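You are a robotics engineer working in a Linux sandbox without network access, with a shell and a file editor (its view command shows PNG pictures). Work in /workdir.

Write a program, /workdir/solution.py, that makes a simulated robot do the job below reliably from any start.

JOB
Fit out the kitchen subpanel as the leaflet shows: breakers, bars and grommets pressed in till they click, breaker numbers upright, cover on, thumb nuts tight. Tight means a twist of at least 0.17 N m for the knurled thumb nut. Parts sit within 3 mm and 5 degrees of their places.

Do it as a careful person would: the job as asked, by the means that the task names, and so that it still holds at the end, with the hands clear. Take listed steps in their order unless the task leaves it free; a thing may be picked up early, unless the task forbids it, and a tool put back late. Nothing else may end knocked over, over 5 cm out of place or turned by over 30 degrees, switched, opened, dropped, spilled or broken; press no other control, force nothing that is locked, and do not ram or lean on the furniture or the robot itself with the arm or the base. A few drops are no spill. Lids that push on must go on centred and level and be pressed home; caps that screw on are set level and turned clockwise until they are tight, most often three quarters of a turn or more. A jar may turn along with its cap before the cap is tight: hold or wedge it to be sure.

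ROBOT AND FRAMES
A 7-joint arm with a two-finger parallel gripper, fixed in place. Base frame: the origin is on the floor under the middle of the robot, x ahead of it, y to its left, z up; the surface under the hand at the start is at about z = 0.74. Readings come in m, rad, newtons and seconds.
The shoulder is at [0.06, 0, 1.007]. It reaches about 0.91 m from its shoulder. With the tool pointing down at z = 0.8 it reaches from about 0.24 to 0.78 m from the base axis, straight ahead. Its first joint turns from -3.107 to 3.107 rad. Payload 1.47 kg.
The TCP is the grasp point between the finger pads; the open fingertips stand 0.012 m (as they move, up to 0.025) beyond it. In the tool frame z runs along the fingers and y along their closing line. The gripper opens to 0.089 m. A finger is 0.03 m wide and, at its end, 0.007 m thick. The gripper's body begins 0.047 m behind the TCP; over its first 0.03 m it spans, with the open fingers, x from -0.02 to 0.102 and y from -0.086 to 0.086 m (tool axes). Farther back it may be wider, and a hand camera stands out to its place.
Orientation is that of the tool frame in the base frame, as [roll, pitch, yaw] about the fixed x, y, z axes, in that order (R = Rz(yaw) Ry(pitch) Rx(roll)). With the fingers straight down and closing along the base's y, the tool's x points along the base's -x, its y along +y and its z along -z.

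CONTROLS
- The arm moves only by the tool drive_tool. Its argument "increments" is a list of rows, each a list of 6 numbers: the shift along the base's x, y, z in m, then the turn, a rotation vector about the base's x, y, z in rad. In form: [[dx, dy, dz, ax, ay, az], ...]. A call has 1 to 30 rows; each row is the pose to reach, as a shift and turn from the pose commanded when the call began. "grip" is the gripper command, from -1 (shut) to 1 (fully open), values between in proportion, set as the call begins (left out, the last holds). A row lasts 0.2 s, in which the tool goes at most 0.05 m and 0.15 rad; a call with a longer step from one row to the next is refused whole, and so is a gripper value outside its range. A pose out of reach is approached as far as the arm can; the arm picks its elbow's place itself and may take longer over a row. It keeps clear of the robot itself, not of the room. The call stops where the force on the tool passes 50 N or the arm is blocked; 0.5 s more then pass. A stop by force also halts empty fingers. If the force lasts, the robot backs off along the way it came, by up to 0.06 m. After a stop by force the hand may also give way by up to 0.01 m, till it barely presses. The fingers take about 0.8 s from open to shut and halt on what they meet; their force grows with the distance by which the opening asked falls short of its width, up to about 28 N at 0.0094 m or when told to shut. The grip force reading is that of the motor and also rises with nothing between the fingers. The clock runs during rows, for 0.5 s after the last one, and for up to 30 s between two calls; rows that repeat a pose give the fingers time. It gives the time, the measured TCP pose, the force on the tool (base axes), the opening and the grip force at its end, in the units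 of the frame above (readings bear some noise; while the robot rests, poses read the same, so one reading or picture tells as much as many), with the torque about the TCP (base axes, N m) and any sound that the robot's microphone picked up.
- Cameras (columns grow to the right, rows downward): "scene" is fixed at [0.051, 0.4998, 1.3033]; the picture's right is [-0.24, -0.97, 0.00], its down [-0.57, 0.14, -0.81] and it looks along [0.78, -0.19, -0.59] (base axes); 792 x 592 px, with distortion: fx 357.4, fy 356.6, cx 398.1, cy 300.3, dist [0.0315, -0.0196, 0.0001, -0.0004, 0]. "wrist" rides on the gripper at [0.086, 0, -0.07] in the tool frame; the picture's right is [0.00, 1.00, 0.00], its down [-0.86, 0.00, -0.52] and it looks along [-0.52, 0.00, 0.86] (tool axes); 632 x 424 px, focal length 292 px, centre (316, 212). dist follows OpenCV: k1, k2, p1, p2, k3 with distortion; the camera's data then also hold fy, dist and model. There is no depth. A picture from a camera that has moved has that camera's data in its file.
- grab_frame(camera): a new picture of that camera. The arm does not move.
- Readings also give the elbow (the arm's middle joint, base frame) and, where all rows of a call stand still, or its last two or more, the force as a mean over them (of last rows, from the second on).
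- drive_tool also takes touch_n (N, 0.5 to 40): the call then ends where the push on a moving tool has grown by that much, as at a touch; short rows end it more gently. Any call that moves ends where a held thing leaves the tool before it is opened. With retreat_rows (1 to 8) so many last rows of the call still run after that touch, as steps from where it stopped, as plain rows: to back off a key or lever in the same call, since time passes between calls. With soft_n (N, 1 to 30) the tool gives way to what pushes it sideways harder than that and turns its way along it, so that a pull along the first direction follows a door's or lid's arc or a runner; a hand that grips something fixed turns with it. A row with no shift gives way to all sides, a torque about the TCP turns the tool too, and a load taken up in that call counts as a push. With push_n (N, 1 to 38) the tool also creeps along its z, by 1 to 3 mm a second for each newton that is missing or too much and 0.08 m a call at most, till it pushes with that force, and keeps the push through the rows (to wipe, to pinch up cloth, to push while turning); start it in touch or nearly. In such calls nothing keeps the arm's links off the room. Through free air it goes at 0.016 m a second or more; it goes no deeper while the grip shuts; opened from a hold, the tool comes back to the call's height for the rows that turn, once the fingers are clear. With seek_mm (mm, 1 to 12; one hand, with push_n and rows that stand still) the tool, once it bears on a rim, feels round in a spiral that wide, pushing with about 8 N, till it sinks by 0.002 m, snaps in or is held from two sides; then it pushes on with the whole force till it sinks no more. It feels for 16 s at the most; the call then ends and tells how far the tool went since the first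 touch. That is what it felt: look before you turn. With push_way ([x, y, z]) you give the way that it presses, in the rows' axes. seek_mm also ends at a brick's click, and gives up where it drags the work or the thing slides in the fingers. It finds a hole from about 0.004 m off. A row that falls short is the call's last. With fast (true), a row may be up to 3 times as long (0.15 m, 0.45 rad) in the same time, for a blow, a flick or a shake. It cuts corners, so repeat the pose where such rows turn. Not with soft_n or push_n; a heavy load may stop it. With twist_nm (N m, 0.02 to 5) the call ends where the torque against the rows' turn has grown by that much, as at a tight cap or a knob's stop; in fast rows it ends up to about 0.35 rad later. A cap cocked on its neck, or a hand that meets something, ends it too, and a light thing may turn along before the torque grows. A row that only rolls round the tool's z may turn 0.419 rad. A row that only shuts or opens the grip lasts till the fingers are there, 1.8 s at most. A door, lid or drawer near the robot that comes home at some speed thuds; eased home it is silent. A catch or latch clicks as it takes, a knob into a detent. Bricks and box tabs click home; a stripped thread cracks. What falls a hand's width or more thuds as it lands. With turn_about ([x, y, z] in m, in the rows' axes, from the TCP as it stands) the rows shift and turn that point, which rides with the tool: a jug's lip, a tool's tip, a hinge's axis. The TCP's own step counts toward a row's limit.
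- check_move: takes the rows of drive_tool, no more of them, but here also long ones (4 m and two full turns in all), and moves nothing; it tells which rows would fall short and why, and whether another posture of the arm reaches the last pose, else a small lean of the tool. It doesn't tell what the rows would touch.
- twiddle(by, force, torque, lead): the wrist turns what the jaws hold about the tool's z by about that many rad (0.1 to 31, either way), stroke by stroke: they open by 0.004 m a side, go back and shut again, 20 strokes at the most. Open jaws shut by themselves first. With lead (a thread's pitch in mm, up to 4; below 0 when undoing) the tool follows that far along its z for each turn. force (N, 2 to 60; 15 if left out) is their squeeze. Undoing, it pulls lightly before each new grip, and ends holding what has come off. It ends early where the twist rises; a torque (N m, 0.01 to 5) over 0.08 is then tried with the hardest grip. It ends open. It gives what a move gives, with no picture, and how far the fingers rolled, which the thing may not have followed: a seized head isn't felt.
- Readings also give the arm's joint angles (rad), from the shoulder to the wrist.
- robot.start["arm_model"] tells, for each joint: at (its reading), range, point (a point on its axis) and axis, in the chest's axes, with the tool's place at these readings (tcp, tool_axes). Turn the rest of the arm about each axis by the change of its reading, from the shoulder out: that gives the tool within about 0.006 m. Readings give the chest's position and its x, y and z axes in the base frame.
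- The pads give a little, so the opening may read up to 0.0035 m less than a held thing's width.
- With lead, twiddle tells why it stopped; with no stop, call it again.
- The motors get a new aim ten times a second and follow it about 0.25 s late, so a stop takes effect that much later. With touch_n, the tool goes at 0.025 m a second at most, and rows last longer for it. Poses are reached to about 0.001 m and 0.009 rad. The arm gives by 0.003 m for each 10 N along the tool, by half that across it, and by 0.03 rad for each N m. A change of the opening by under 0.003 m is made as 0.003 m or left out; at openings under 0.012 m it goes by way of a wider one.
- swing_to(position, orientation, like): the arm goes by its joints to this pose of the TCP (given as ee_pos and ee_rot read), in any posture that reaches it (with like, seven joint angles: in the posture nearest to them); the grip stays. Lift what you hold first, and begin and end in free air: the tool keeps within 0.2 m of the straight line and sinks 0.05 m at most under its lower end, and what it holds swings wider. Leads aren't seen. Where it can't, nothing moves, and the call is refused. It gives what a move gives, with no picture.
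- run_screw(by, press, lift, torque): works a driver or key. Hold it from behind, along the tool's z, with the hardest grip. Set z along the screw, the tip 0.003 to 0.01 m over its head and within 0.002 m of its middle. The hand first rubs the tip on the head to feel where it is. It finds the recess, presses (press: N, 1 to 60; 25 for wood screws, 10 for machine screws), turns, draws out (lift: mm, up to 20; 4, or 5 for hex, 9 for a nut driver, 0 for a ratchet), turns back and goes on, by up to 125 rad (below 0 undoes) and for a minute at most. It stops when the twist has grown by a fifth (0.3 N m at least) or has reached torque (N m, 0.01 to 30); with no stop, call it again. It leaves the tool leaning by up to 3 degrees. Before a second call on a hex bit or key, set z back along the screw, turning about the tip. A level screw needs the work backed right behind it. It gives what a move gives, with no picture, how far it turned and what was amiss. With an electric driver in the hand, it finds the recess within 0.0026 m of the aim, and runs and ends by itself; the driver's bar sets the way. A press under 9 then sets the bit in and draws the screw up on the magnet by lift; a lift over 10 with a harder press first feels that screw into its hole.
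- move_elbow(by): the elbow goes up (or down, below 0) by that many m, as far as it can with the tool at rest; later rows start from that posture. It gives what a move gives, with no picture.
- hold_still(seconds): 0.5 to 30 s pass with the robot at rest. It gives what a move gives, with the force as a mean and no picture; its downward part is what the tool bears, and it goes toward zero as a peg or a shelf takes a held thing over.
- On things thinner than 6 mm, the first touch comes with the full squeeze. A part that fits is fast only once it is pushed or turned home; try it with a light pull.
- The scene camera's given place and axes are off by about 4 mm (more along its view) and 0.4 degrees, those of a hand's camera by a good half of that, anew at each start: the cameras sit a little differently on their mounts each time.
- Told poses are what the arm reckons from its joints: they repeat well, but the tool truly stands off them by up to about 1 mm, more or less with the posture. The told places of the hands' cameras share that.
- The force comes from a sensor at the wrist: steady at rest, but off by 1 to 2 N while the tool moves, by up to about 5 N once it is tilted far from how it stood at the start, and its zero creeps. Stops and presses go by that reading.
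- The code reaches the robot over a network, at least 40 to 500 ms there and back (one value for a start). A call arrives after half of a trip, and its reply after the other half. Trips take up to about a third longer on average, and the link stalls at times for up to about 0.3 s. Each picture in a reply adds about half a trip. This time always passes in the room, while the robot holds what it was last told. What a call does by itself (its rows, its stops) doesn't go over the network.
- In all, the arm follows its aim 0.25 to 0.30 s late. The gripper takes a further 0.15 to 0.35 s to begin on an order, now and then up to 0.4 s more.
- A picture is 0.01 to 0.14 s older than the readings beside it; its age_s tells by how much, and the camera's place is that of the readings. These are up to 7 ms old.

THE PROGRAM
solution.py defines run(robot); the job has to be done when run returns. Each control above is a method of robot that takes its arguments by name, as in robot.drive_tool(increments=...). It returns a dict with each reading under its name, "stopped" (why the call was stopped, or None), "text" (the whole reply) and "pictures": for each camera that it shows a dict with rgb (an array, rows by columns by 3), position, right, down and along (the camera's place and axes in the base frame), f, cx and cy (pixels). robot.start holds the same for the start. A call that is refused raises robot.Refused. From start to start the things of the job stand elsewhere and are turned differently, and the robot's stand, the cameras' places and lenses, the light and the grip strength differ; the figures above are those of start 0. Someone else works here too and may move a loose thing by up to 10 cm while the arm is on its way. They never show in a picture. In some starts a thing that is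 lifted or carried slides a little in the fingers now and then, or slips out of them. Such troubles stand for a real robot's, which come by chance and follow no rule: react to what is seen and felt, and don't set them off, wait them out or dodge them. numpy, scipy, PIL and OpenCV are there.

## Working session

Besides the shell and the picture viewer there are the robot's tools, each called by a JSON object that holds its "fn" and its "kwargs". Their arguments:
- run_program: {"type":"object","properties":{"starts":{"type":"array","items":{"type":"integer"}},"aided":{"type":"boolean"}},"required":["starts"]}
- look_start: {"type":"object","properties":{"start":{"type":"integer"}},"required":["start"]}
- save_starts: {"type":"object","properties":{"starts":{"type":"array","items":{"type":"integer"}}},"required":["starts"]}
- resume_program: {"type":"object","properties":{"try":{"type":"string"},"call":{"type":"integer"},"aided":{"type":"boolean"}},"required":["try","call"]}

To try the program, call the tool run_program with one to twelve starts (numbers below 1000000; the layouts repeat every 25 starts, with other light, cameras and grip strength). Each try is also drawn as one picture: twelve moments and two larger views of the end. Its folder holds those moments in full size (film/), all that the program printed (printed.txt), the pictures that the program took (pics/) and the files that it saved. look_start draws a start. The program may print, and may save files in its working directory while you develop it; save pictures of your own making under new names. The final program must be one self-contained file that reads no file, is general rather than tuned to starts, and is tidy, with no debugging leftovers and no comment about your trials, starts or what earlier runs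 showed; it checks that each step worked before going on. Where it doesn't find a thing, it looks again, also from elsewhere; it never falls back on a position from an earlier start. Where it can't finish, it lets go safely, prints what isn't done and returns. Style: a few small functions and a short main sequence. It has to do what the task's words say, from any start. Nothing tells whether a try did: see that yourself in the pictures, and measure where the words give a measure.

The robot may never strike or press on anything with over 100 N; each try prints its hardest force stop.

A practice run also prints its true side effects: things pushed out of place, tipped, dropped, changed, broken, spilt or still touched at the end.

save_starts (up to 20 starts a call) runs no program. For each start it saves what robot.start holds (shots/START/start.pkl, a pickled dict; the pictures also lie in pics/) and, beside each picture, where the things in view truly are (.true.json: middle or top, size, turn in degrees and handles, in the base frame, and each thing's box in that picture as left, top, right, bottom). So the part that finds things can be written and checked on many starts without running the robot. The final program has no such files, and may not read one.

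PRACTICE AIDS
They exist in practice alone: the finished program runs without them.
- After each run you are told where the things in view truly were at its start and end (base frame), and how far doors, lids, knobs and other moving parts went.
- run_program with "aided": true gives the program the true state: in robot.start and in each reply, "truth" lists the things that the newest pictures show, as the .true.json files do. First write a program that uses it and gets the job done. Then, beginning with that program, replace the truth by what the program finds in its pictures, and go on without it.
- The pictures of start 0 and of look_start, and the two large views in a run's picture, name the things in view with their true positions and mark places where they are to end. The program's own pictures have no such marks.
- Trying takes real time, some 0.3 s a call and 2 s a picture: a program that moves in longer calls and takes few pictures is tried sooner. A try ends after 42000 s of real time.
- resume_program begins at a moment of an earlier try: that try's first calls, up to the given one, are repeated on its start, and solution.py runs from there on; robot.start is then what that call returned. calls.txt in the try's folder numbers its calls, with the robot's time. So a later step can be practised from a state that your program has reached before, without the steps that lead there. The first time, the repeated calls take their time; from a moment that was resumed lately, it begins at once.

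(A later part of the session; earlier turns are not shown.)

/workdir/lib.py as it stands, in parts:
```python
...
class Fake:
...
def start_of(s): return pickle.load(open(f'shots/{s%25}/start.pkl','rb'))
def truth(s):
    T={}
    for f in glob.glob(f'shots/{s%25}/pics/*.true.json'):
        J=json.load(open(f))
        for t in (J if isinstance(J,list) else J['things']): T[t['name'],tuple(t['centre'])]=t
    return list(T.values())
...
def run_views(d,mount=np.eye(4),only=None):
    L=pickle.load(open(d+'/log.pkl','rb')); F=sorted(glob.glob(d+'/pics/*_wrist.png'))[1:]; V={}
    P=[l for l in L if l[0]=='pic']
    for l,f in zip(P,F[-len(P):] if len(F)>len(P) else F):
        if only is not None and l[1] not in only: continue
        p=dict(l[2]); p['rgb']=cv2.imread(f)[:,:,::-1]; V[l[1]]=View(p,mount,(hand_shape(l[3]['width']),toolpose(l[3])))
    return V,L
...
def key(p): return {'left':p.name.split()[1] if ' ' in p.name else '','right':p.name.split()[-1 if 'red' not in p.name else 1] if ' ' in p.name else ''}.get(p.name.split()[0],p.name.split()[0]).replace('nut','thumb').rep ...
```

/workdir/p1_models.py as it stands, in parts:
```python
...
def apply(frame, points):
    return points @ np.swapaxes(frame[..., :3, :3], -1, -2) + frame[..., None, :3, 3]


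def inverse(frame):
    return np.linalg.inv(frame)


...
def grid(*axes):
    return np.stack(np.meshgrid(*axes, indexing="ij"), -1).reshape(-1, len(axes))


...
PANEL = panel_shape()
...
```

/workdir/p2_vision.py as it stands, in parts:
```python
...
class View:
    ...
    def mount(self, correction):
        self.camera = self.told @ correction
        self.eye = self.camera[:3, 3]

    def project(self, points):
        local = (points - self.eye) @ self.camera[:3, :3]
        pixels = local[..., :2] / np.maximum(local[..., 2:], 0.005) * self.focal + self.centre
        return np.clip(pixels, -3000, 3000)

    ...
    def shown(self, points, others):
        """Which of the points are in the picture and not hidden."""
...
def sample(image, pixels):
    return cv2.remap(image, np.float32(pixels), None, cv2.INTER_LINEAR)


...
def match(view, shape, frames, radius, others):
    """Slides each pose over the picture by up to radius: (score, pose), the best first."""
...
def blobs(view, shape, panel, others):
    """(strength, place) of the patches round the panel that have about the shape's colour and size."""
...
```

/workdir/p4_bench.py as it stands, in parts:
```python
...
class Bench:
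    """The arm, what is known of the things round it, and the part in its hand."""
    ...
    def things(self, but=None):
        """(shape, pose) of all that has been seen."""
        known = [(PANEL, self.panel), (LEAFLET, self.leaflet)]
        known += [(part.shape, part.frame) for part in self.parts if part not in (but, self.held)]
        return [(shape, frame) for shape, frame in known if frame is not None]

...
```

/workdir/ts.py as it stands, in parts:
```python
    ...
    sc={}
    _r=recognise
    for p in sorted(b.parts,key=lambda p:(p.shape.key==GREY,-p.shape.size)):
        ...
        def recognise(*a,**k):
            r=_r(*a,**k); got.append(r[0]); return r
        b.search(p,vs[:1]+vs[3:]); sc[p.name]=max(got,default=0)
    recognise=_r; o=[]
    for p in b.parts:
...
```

View /workdir/v/a.png

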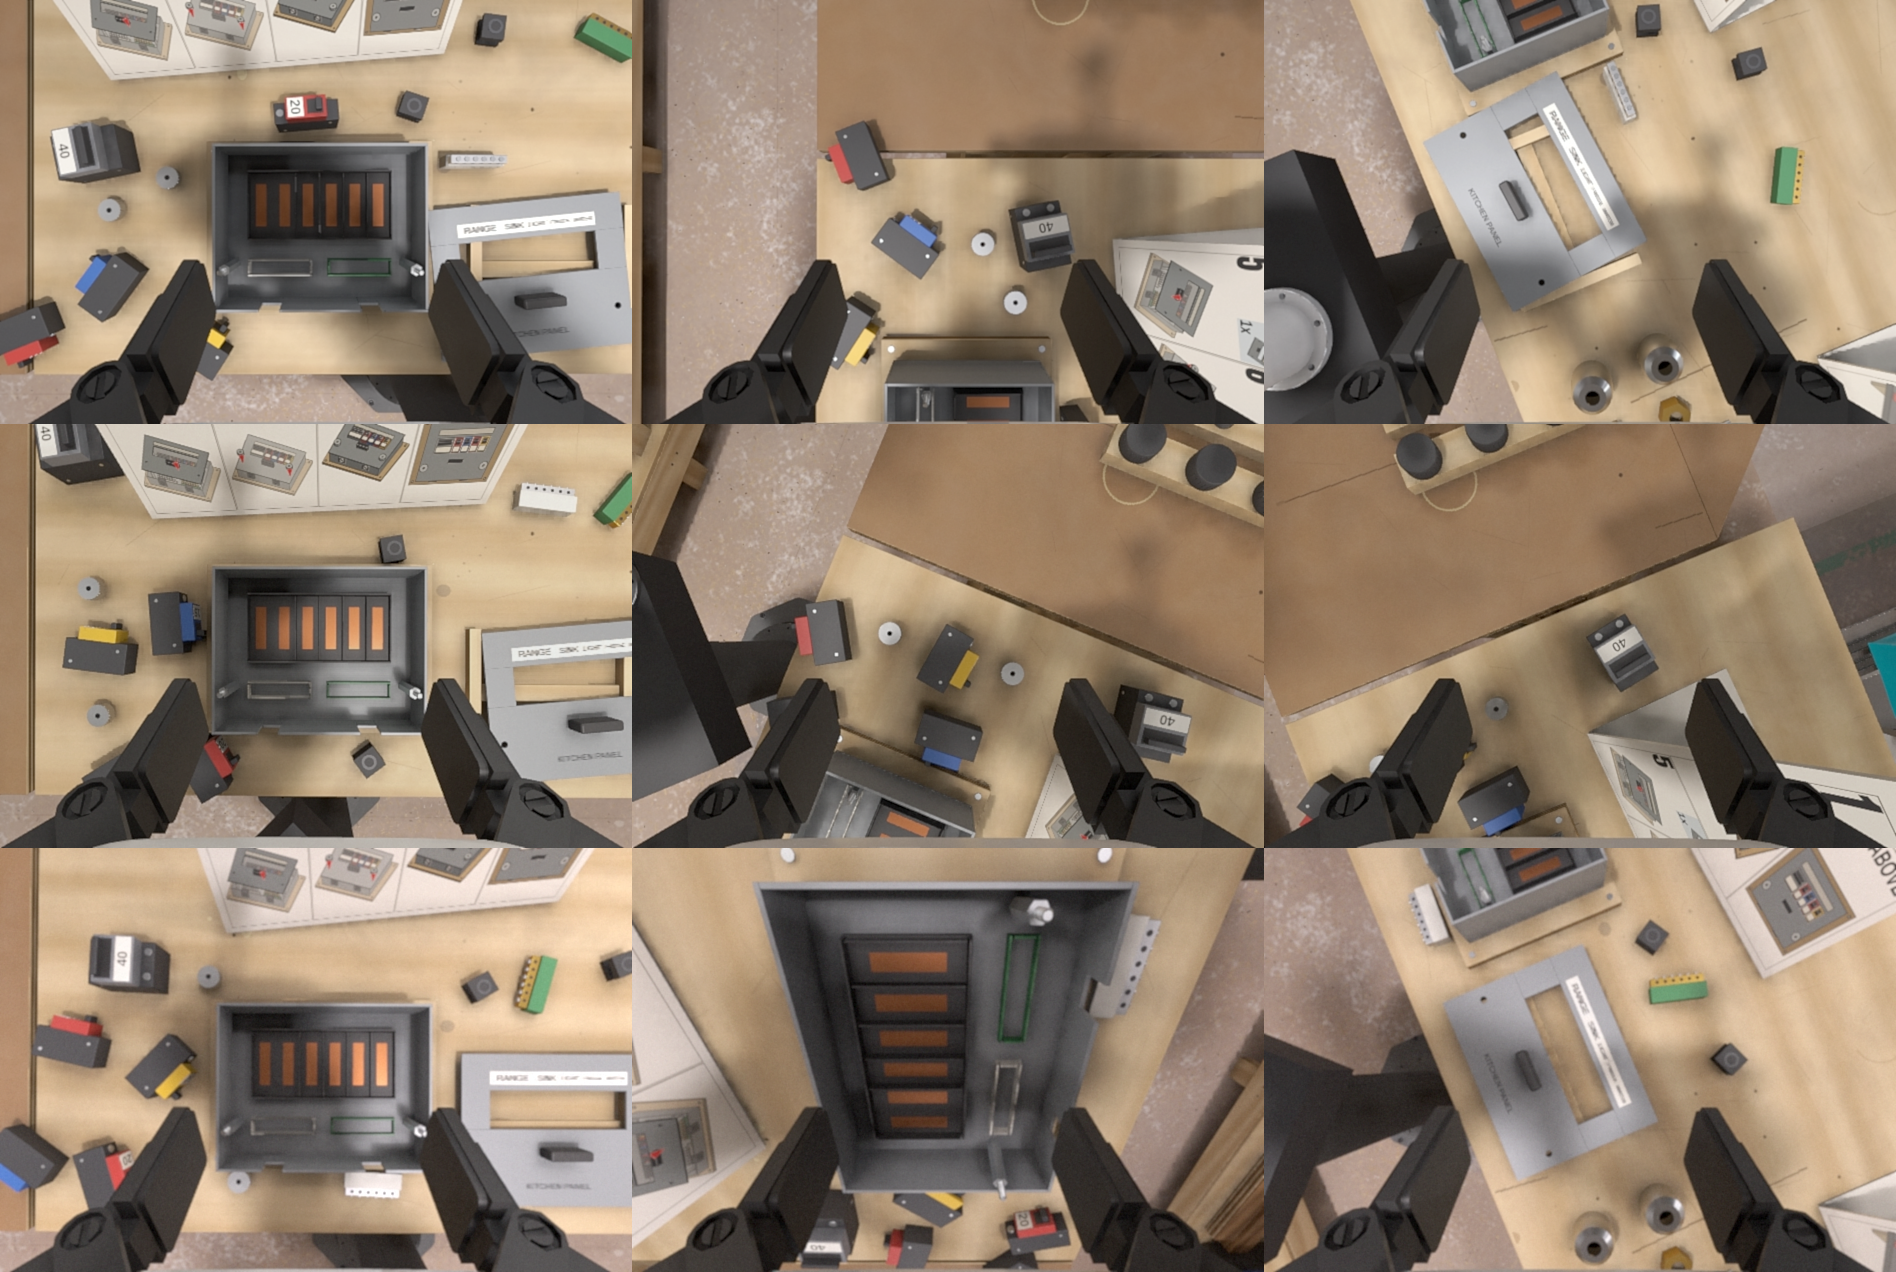

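```bash
cd /workdir && sed -i 's/^    _r=recognise/    import lib; _r=lib.recognise/; s/^        b.search(p,vs/        lib.recognise=recognise; b.search(p,vs/; s/^    recognise=_r; o=\[\]/    lib.recognise=_r; o=[]/' ts.py && sed -i 's/sc\[p.name\]=max(got,default=0)/sc[p.name]=max(got,default=0); allsc[p.name]=got/; s/^    sc={}/    sc={}; allsc={}/' ts.py && cat >> ts.py <<'E'
E
cat > t5.py <<'E'
from lib import *
for d,name in (('010_start2','white bar'),('010_start13','white bar'),('010_start9','left red breaker')):
    s=int(d.split('start')[1]); V,L=run_views('runs/'+d); _,panel,mount,leaf,frames=[l for l in L if l[0]=='state'][0]; T=truth(s)
    b=Bench(Fake(start_of(s))); b.panel,b.mount,b.leaflet=panel,mount,leaf; vs=list(V.values())[:7]
    for v in vs: v.mount(mount)
    for p,f in zip(b.parts,frames): p.frame=f if p.shape.size>.08 and 'white' not in p.name else None
    p=[p for p in b.parts if p.name==name][0]; oth=b.things(p)
    seeds=sorted([(st,pl,i) for i,v in enumerate(vs) if i not in(1,2) for st,pl in blobs(v,p.shape,panel,oth)],key=lambda x:-x[0])
    print(d,[np.round(apply(inverse(panel),np.array([x['centre']]))[0,:2]*1e3) for x in T if key(p) in x['name']])
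    for st,pl,i in seeds[:22]:
        sc,fr=recognise(vs[i],p.shape,pl,.4*p.shape.size,oth)
        print('  ',i,round(float(st),2),np.round(apply(inverse(panel),pl[None])[0,:2]*1e3),round(sc,2),'' if fr is None else round(match(vs[i],p.shape,[fr],0,oth)[0][0],2))
E
python3 t5.py
```

```text
010_start2 [array([187.,  79.])]
   6 0.51 [354.  18.] 0 
   3 0.48 [-58. -70.] 0 
   6 0.47 [230.   6.] 0.39 0.41
   0 0.47 [210. 238.] 0 
   3 0.45 [-162. -138.] 0.34 0.29
   5 0.43 [ 38. -66.] 0.25 0.32
   5 0.42 [346.  14.] 0.36 0.53
   5 0.42 [214. 238.] 0 
   0 0.42 [346.  14.] 0.41 0.68
   6 0.41 [118. 146.] 0 
   0 0.41 [162.  -6.] 0.32 0.49
   6 0.41 [158.  -2.] 0.34 0.56
   5 0.4 [118. 146.] 0 
   5 0.4 [162.  -2.] 0.37 0.61
   0 0.4 [-134. -166.] 0 
   0 0.39 [-98.  70.] 0 
   3 0.39 [-58. -34.] 0 
   5 0.39 [270.  10.] 0.32 0.36
   5 0.39 [242.   6.] 0.32 0.36
   0 0.39 [258.  10.] 0.35 0.31
   6 0.38 [214. 242.] 0 
   0 0.38 [114. 146.] 0 
010_start13 [array([  61., -123.])]
   0 0.47 [354.  14.] 0.35 0.48
   6 0.46 [378.  14.] 0.35 0.55
   6 0.46 [222.  18.] 0.32 0.45
   3 0.43 [-62. -70.] 0.24 0.23
   6 0.43 [390. -62.] 0.32 0.48
   5 0.43 [370. 146.] 0 
   5 0.43 [382.  14.] 0.4 0.57
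   5 0.42 [194.  14.] 0.39 0.56
   0 0.42 [194.  14.] 0.34 0.49
   6 0.42 [ 198. -126.] 0.33 0.54
   0 0.42 [ 358. -126.] 0.3 0.52
   3 0.42 [-50. -34.] 0.23 0.27
   5 0.41 [  74. -126.] 0.63 0.63
   5 0.39 [286.  18.] 0.35 0.43
   0 0.39 [-94.  70.] 0 
   0 0.39 [94. 70.] 0.21 0.15
   5 0.39 [ 30. -66.] 0.25 0.31
   0 0.39 [194. 118.] 0 
   0 0.39 [246. -78.] 0.31 0.49
   4 0.38 [-142.  130.] 0 
   0 0.38 [  70. -126.] 0.64 0.7
   6 0.38 [198. 122.] 0 
010_start9 [array([-133., -138.]), array([-238., -162.])]
   3 0.31 [-230. -190.] 0.1 0.14
   0 0.24 [-122. -138.] 0.48 0.27
```

```bash
cd /workdir && cat > t6.py <<'E'
from lib import *
for d in sorted(glob.glob('runs/010_start*')):
    V,L=run_views(d); panel=[l for l in L if l[0]=='state'][0][1]; o=[]
    for v in V.values():
        pts=apply(panel,grid(np.arange(-.33,.44,.01),np.arange(-.16,.16,.01),[0])); pts=pts[v.shown(pts,[(PANEL,panel)])]
        c=np.log(sample(v.rgb,v.project(pts)[None])[0]+12); f=np.c_[c[:,1],c[:,0]-c[:,1],c[:,2]-c[:,1]]; f=f[f[:,2]<-.15]
        f=f[f[:,0]>np.median(f[:,0])]; o.append('%.2f,%.2f,%.2f'%tuple(np.median(f,0)))
    print(d[-7:],*o)
E
python3 t6.py
```

```text
_start0 5.34,0.15,-0.21 5.25,0.15,-0.21 5.28,0.14,-0.21 4.96,0.16,-0.22 5.17,0.15,-0.21 5.40,0.14,-0.21 5.21,0.16,-0.22
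_start1 5.23,0.16,-0.21 5.27,0.15,-0.20 5.22,0.15,-0.21 5.05,0.16,-0.22 4.90,0.17,-0.22 5.30,0.16,-0.21 5.23,0.17,-0.21
start11 5.23,0.15,-0.22 5.23,0.14,-0.21 5.20,0.16,-0.22 4.93,0.15,-0.22 4.86,0.16,-0.22 5.18,0.15,-0.22 5.12,0.16,-0.23
start12 5.12,0.14,-0.25 5.10,0.13,-0.24 5.13,0.14,-0.24 4.87,0.13,-0.23 5.07,0.14,-0.25 5.14,0.14,-0.24 5.08,0.15,-0.26
start13 5.26,0.18,-0.24 5.08,0.17,-0.24 5.13,0.18,-0.24 4.81,0.19,-0.24 5.15,0.17,-0.23 5.16,0.17,-0.23 5.14,0.18,-0.24
start14 5.18,0.14,-0.20 5.08,0.13,-0.19 5.31,0.14,-0.20 5.06,0.13,-0.20 4.98,0.14,-0.20 5.23,0.13,-0.19 5.10,0.14,-0.21
_start2 5.24,0.15,-0.24 5.23,0.14,-0.22 5.19,0.14,-0.22 5.19,0.14,-0.22 5.11,0.14,-0.23 5.23,0.14,-0.23 5.14,0.15,-0.24
_start4 5.22,0.17,-0.24 5.20,0.16,-0.22 5.13,0.18,-0.25 5.05,0.18,-0.24 5.15,0.17,-0.24 5.12,0.17,-0.23 5.13,0.17,-0.23
_start5 5.23,0.18,-0.26 5.15,0.17,-0.25 5.22,0.19,-0.26 5.08,0.17,-0.25 4.86,0.19,-0.26 5.21,0.18,-0.25 5.18,0.18,-0.26
_start7 5.17,0.14,-0.20 5.16,0.13,-0.18 5.14,0.14,-0.21 4.80,0.14,-0.20 4.92,0.14,-0.20 5.18,0.14,-0.19 5.06,0.15,-0.21
_start8 5.09,0.16,-0.22 5.14,0.15,-0.20 5.10,0.16,-0.22 4.90,0.16,-0.20 5.09,0.16,-0.21 5.08,0.16,-0.22 5.24,0.16,-0.21
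_start9 5.20,0.15,-0.26 5.13,0.15,-0.25 5.20,0.16,-0.27 4.99,0.15,-0.27 4.90,0.16,-0.27 5.26,0.16,-0.26 5.20,0.16,-0.26
```

```bash
cd /workdir && ls -la && wc -l p*.py && cat p1_models.py
```

```text
total 244
drwxr-xr-x  7 agent agent  4096 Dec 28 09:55 .
drwxr-xr-x 22 root  root   4096 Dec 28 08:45 ..
-rw-r--r--  1 agent agent  4248 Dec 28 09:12 base.py
-rw-r--r--  1 agent agent   835 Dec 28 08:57 cam.py
-rw-r--r--  1 agent agent  2403 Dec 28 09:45 dev.py
-rw-r--r--  1 agent agent  1424 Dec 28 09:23 fb.py
-rw-r--r--  1 agent agent  2238 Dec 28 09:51 lib.py
-rw-r--r--  1 agent agent  1817 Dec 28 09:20 m1.py
-rw-r--r--  1 agent agent   809 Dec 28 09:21 m2.py
-rw-r--r--  1 agent agent  1274 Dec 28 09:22 m3.py
-rw-r--r--  1 agent agent  1112 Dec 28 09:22 m4.py
-rw-r--r--  1 agent agent  5065 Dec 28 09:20 meas.py
-rw-r--r--  1 agent agent 10162 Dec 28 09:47 p1_models.py
-rw-r--r--  1 agent agent 15996 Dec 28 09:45 p2_vision.py
-rw-r--r--  1 agent agent  7475 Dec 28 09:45 p3_arm.py
-rw-r--r--  1 agent agent  6099 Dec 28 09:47 p4_bench.py
drwxr-xr-x  2 agent agent  4096 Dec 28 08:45 pics
drwxr-xr-x 25 agent agent  4096 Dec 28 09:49 runs
drwxr-xr-x 30 agent agent  4096 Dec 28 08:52 shots
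-rw-r--r--  1 agent agent 42399 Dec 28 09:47 solution.py
drwxr-xr-x  3 agent agent  4096 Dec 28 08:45 start0
-rw-r--r--  1 agent agent   188 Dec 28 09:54 sv.py
-rw-r--r--  1 agent agent   807 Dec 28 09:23 t1.py
-rw-r--r--  1 agent agent   761 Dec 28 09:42 t2.py
-rw-r--r--  1 agent agent   466 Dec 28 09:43 t3.py
-rw-r--r--  1 agent agent  1009 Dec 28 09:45 t4.py
-rw-r--r--  1 agent agent  1064 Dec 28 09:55 t5.py
-rw-r--r--  1 agent agent   515 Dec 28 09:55 t6.py
-rw-r--r--  1 agent agent   709 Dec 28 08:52 tab.py
-rw-r--r--  1 agent agent  1225 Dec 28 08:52 tab2.py
-rw-r--r--  1 agent agent   921 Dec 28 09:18 tri.py
-rw-r--r--  1 agent agent  1476 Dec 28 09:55 ts.py
-rw-r--r--  1 agent agent   921 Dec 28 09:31 tv.py
-rw-r--r--  1 agent agent  1316 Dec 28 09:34 tv2.py
-rw-r--r--  1 agent agent  1228 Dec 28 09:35 tv3.py
-rw-r--r--  1 agent agent  1744 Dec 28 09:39 tv4.py
-rw-r--r--  1 agent agent  1853 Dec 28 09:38 tv5.py
-rw-r--r--  1 agent agent   774 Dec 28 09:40 tv6.py
drwxr-xr-x  2 agent agent  4096 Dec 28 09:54 v
-rw-r--r--  1 agent agent   264 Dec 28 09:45 x_survey.py
-rw-r--r--  1 agent agent   754 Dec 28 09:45 x_up.py
  206 p1_models.py
  311 p2_vision.py
  132 p3_arm.py
  121 p4_bench.py
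  770 total
"""Fits out the kitchen subpanel: breakers, bars, grommets, cover and thumb nuts.

Every thing is a few coloured blocks. The wrist camera finds it by those colours and fixes its
pose by the blocks' edges; grips and paths are tested against the same blocks.
Poses are 4 x 4 matrices. Shapes are written in mm; all else is in m, rad and N.
"""
import itertools
from dataclasses import dataclass

import cv2
import numpy as np
from scipy.ndimage import map_coordinates
from scipy.optimize import least_squares
from scipy.spatial.transform import Rotation

MM = 0.001
TABLE = 0.74
WIDEST = 0.089
X, Y, Z = np.eye(3)
CORNERS = np.array(list(itertools.product((0, 1), repeat=3)))
WOOD, DARK, PALE, GREY, RED, BLUE, YELLOW, GREEN, ANY = range(9)


class Trouble(Exception):
    """A step did not work."""


# ---------------------------------------------------------------- poses

def pose(position=(0, 0, 0), turn=(0, 0, 0)):
    """Pose from a position and a rotation vector or matrix."""
    result = np.eye(4)
    result[:3, :3] = turn if np.ndim(turn) == 2 else Rotation.from_rotvec(turn).as_matrix()
    result[:3, 3] = position
    return result


def apply(frame, points):
    return points @ np.swapaxes(frame[..., :3, :3], -1, -2) + frame[..., None, :3, 3]


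def inverse(frame):
    return np.linalg.inv(frame)


def moved(frame, shift=(0, 0, 0), turn=(0, 0, 0)):
    """The frame shifted, and turned about its own origin, in base axes."""
    return pose(frame[:3, 3] + shift, Rotation.from_rotvec(turn).as_matrix() @ frame[:3, :3])


def offset(start, goal):
    """Shift and rotation vector that take start to goal."""
    turn = Rotation.from_matrix(goal[:3, :3] @ start[:3, :3].T).as_rotvec()
    return np.r_[goal[:3, 3] - start[:3, 3], turn]


def norm(vectors):
    return np.linalg.norm(vectors, axis=-1)


def grid(*axes):
    return np.stack(np.meshgrid(*axes, indexing="ij"), -1).reshape(-1, len(axes))


# ---------------------------------------------------------------- shapes

class Shape:
    """Blocks (x0, x1, y0, y1, z0, z1, colour), of which the first `sharp` have visible edges,
    and rings (x, y, z, axis, radius). The origin is the middle of the underside. `rests` are the
    axes that may point up, `fold` is how often it repeats in a turn about z, `key` its main colour."""

    def __init__(self, blocks, rings=(), sharp=None, spacing=3, rests=(Z,), odd=(), fold=1, key=GREY):
        self.rests, self.odd, self.key = rests, odd, key
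        self.twins = np.array([pose(turn=Z * 2 * np.pi * k / fold) for k in range(fold)])
        blocks = np.array(blocks, float)
        self.blocks = np.sort(blocks[:, :6].reshape(-1, 3, 2)).transpose(0, 2, 1) * MM
        self.centres, self.halves = self.blocks.mean(1), np.diff(self.blocks, axis=1)[:, 0] / 2
        self.colours = blocks[:, 6].astype(int)
        self.corners = self.blocks[:, :1] + CORNERS * np.diff(self.blocks, axis=1)
        self.bounds = np.array([self.blocks.min((0, 1)), self.blocks.max((0, 1))])
        self.middle = self.bounds.mean(0)
        self.size = norm(self.bounds[1] - self.bounds[0])
        edges = []
        for corners in self.corners[:sharp]:
            for a, b in itertools.combinations(corners, 2):
                count = int(norm(b - a) / (spacing * MM))
                if np.count_nonzero(b - a) == 1:
                    edges += [(a + (b - a) * (i + 0.5) / count, b - a) for i in range(count)]
        self.straight = len(edges)
        for *centre, axis, radius in rings:
            u, v = np.roll(np.eye(3), -axis, 0)[1:] * radius * MM
            for a in np.linspace(0, 2 * np.pi, int(8 + 2.5 * radius), endpoint=False):
                edges.append((np.array(centre) * MM + u * np.cos(a) + v * np.sin(a),
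                              v * np.cos(a) - u * np.sin(a)))
        self.edges, self.tangents = np.array(edges).reshape(-1, 2, 3).transpose(1, 0, 2)

    def resting(self, up, place, yaw):
        """Pose on a level surface, with the axis `up` upward and the middle over `place`."""
        side = np.roll(np.abs(up), 1)
        frame = pose(turn=Z * yaw) @ pose(turn=np.array([side, np.cross(up, side), up]))
        frame[:3, 3] = place - frame[:3, :3] @ self.middle
        frame[2, 3] = place[2] - (self.bounds @ up).min()
        return frame


def breaker_shape(colour, half):
    toggle = 5 if half < 20 else half - 2
    return Shape([(-half, half, -37.5, 37.5, 0, 38, DARK), (-half, half, -22.5, 22.5, 38, 53, colour),
                  (1 - half, half - 1, -21, -3, 53, 53.2, PALE), (-toggle, toggle, 10, 17, 53, 62, DARK),
                  (3 - half, half - 3, 1, 20, 53, 53.1, DARK)],
                 [(x, y, z, 0, 2) for x in (-half, half) for y, z in ((28, 28), (-28, 10))], sharp=4,
                 rests=(Z, X, -X), odd=(Y, -Y), key=colour)


def bar_shape(colour, metal):
    screws = range(-25, 26, 10)
    return Shape([(-35, 35, -7, 7, 0, 20, colour), (-33, 33, -5, 5, 20, 29, metal)]
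                 + [(x - 2.6, x + 2.6, -2.6, 2.6, 29, 30, PALE) for x in screws],
                 [(x, *ring) for x in screws for ring in ((-5, 24.5, 1, 2), (5, 24.5, 1, 2), (0, 30, 2, 3))],
                 sharp=2, spacing=2, rests=(Z, Y), odd=(-Z,), fold=2, key=GREEN if colour == GREEN else GREY)


def panel_shape():
    blocks = [(x - 6.2, x + 6.2, -0.2, 50.2, 22, 22.1, WOOD) for x in range(-70, 71, 28)]
    blocks += [(-115, 115, 87, 90, 12, 61.8, GREY), (-115, 115, -90, -87, 12, 38, GREY),
               (-44, 44, -90, -87, 38, 61.8, GREY), (-115, 115, -90, 90, 12, 15, GREY),
               (-85.5, 85.5, -16, 66, 15, 22, DARK)]
    for s in (-1, 1):
        colour = GREEN if s > 0 else GREY
        blocks += [(s * 112, s * 115, -90, 90, 12, 61.8, GREY), (s * 66, s * 115, -90, -87, 38, 61.8, GREY),
                   (s * 83.3, s * 85.5, -16, 66, 22, 30, DARK), (-85.5, 85.5, 25 + s * 39, 25 + s * 41, 22, 30, DARK)]
        for k in (-1, 1):
            blocks += [(s * 9.8, s * 86.2, k * 8.2 - 50, k * 10.2 - 50, 15, 22, colour),
                       (s * 48 + k * 36.2, s * 48 + k * 38.2, -60.2, -39.8, 15, 22, colour)]
    sharp = len(blocks)
    blocks += [(x - 0.8, x + 0.8, -14, 64, 22, 30, DARK) for x in (-28, 0, 28, 56)]
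    blocks += [(x - r, x + r, -45 - r, -45 + r, 15, z, GREY) for x in (-102, 102) for r, z in ((5.5, 62), (2, 76))]
    blocks += [(-140, 140, -106, 106, 0, 12, WOOD)]
    return Shape(blocks, [(x, -45, 76.6, 2, 2.3) for x in (-102, 102)], sharp, spacing=6)


PANEL = panel_shape()
GROMMET = Shape([(-15, 15, -8.2, -2.7, 0, 28, DARK), (-15, 15, 2.7, 8.2, 0, 28, DARK),
                 (-9.8, 9.8, -2.7, 2.7, 4, 28, DARK)],
                [(0, y, 15.7, 1, r) for y in (-8.4, 8.4) for r in (6, 9)], spacing=1.5,
                rests=(Y, Z, -Z, X), fold=2)
NUT = Shape([(-x, x, -y, y, *z) for x, y in ((12, 3), (10.5, 6.5), (6.5, 10.5), (3, 12))
             for z in ((0, 15, ANY), (15, 16, GREY))] + [(-2, 2, -2, 2, 16, 16.1, DARK)],
            [(0, 0, 16, 2, r) for r in (2.9, 3, 12.8)], sharp=0, odd=(X,), fold=12)
COVER = Shape([(-118, 118, -93, 1, 0, 2, GREY), (-118, 118, 49, 93, 0, 2, GREY),
               (-118, -84.5, 1, 49, 0, 2, GREY), (84.5, 118, 1, 49, 0, 2, GREY),
               (-25, 25, -29, -19, 2, 24, DARK), (-85, 85, 55, 71, 2, 2.1, PALE)],
              [(x, -45, 2, 2, 4) for x in (-102, 102)], spacing=6)
LEAFLET = Shape([(-210, 210, 0, 1, 0, 282, GREY)]
                + [(-208, 208, y, y + 60, 0, z, ANY) for y, z in ((1, 280), (61, 210), (121, 140))],
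                sharp=1, spacing=8)
LINK = Shape([(-45, 45, -45, 45, -45, 45, ANY)], sharp=0)

# Zones to keep out of, in the panel's frame: the kits on either side, the room that the leaflet
# may take till it has been seen, and the layer in which loose things lie.
NEIGHBOURS = Shape([(470, 1200, -140, 140, 0, 45, ANY), (615, 1200, -140, 170, 0, 200, ANY),
                    (555, 1200, 165, 450, 0, 285, ANY), (-555, -1200, 40, 450, 0, 130, ANY)], sharp=0)
BEHIND_PANEL = Shape([(-300, 300, 140, 450, 0, 180, ANY), (-300, 300, 200, 450, 180, 280, ANY)], sharp=0)
LOW_LAYER = Shape([(-2000, 2000, -2000, 2000, -500, 58, ANY)], sharp=0)


@dataclass(eq=False)
class Part:
    """`seat` is its place in the panel. To fit it, the fingers close across its y, `width` apart,
    with their tips at `tips`. To move it about they take one of the blocks `handles`."""
    name: str
    shape: Shape
    seat: tuple
    tips: tuple
    width: float
    handles: list
    entry: float
    frame: np.ndarray = None
    fitted: bool = False

    def __post_init__(self):
        self.seat, self.tips = pose(np.array(self.seat) * MM), np.array(self.tips) * MM
        self.width, self.entry = self.width * MM, self.entry * MM
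        self.handles = np.reshape(self.handles, (-1, 3, 2)).transpose(0, 2, 1) * MM

    @property
    def middle(self):
        return apply(self.frame, self.shape.middle[None])[0]


def parts_in_order():
    """What the leaflet shows, step by step. The panel's x is to the right, its y to the back."""
    breakers = [Part(f"{name} breaker", breaker_shape(colour, half), (x, 25, 22), (0, 0, 41), 45,
                     [(-half, half, -37.5, 37.5, 0, 38), (-half, half, -22.5, 7.5, 0, 53)], 8)
                for name, colour, half, x in (("grey", GREY, 26, -56), ("left red", RED, 12, -14), ("blue", BLUE, 12, 14),
                                              ("right red", RED, 12, 42), ("yellow", YELLOW, 12, 70))]
    bars = [Part(f"{name} bar", bar_shape(colour, metal), (x, -50, 15), (0, 0, 12), 14,
                 [(-35, 35, -7, 7, 0, 20), (-33, 33, -5, 5, 0, 30)], 7)
            for name, colour, metal, x in (("white", PALE, GREY, -48), ("green", GREEN, YELLOW, 48))]
    sides = (("left", -1), ("right", 1))
    grommets = [Part(f"{name} grommet", GROMMET, (55 * s, -88.5, 34), (0, 0, 12), 16.4,
                     [(-15, 15, -8.2, 8.2, 0, 28)], 28) for name, s in sides]
    cover = Part("cover", COVER, (0, 0, 62), (0, -24, 6), 10, [], 22)
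    nuts = [Part(f"{name} nut", NUT, (102 * s, -45, 64), (0, 0, 4), 25, [(-12.5, 12.5, -12.5, 12.5, 0, 16)], 13)
            for name, s in sides]
    return breakers + bars + grommets + [cover] + nuts
```

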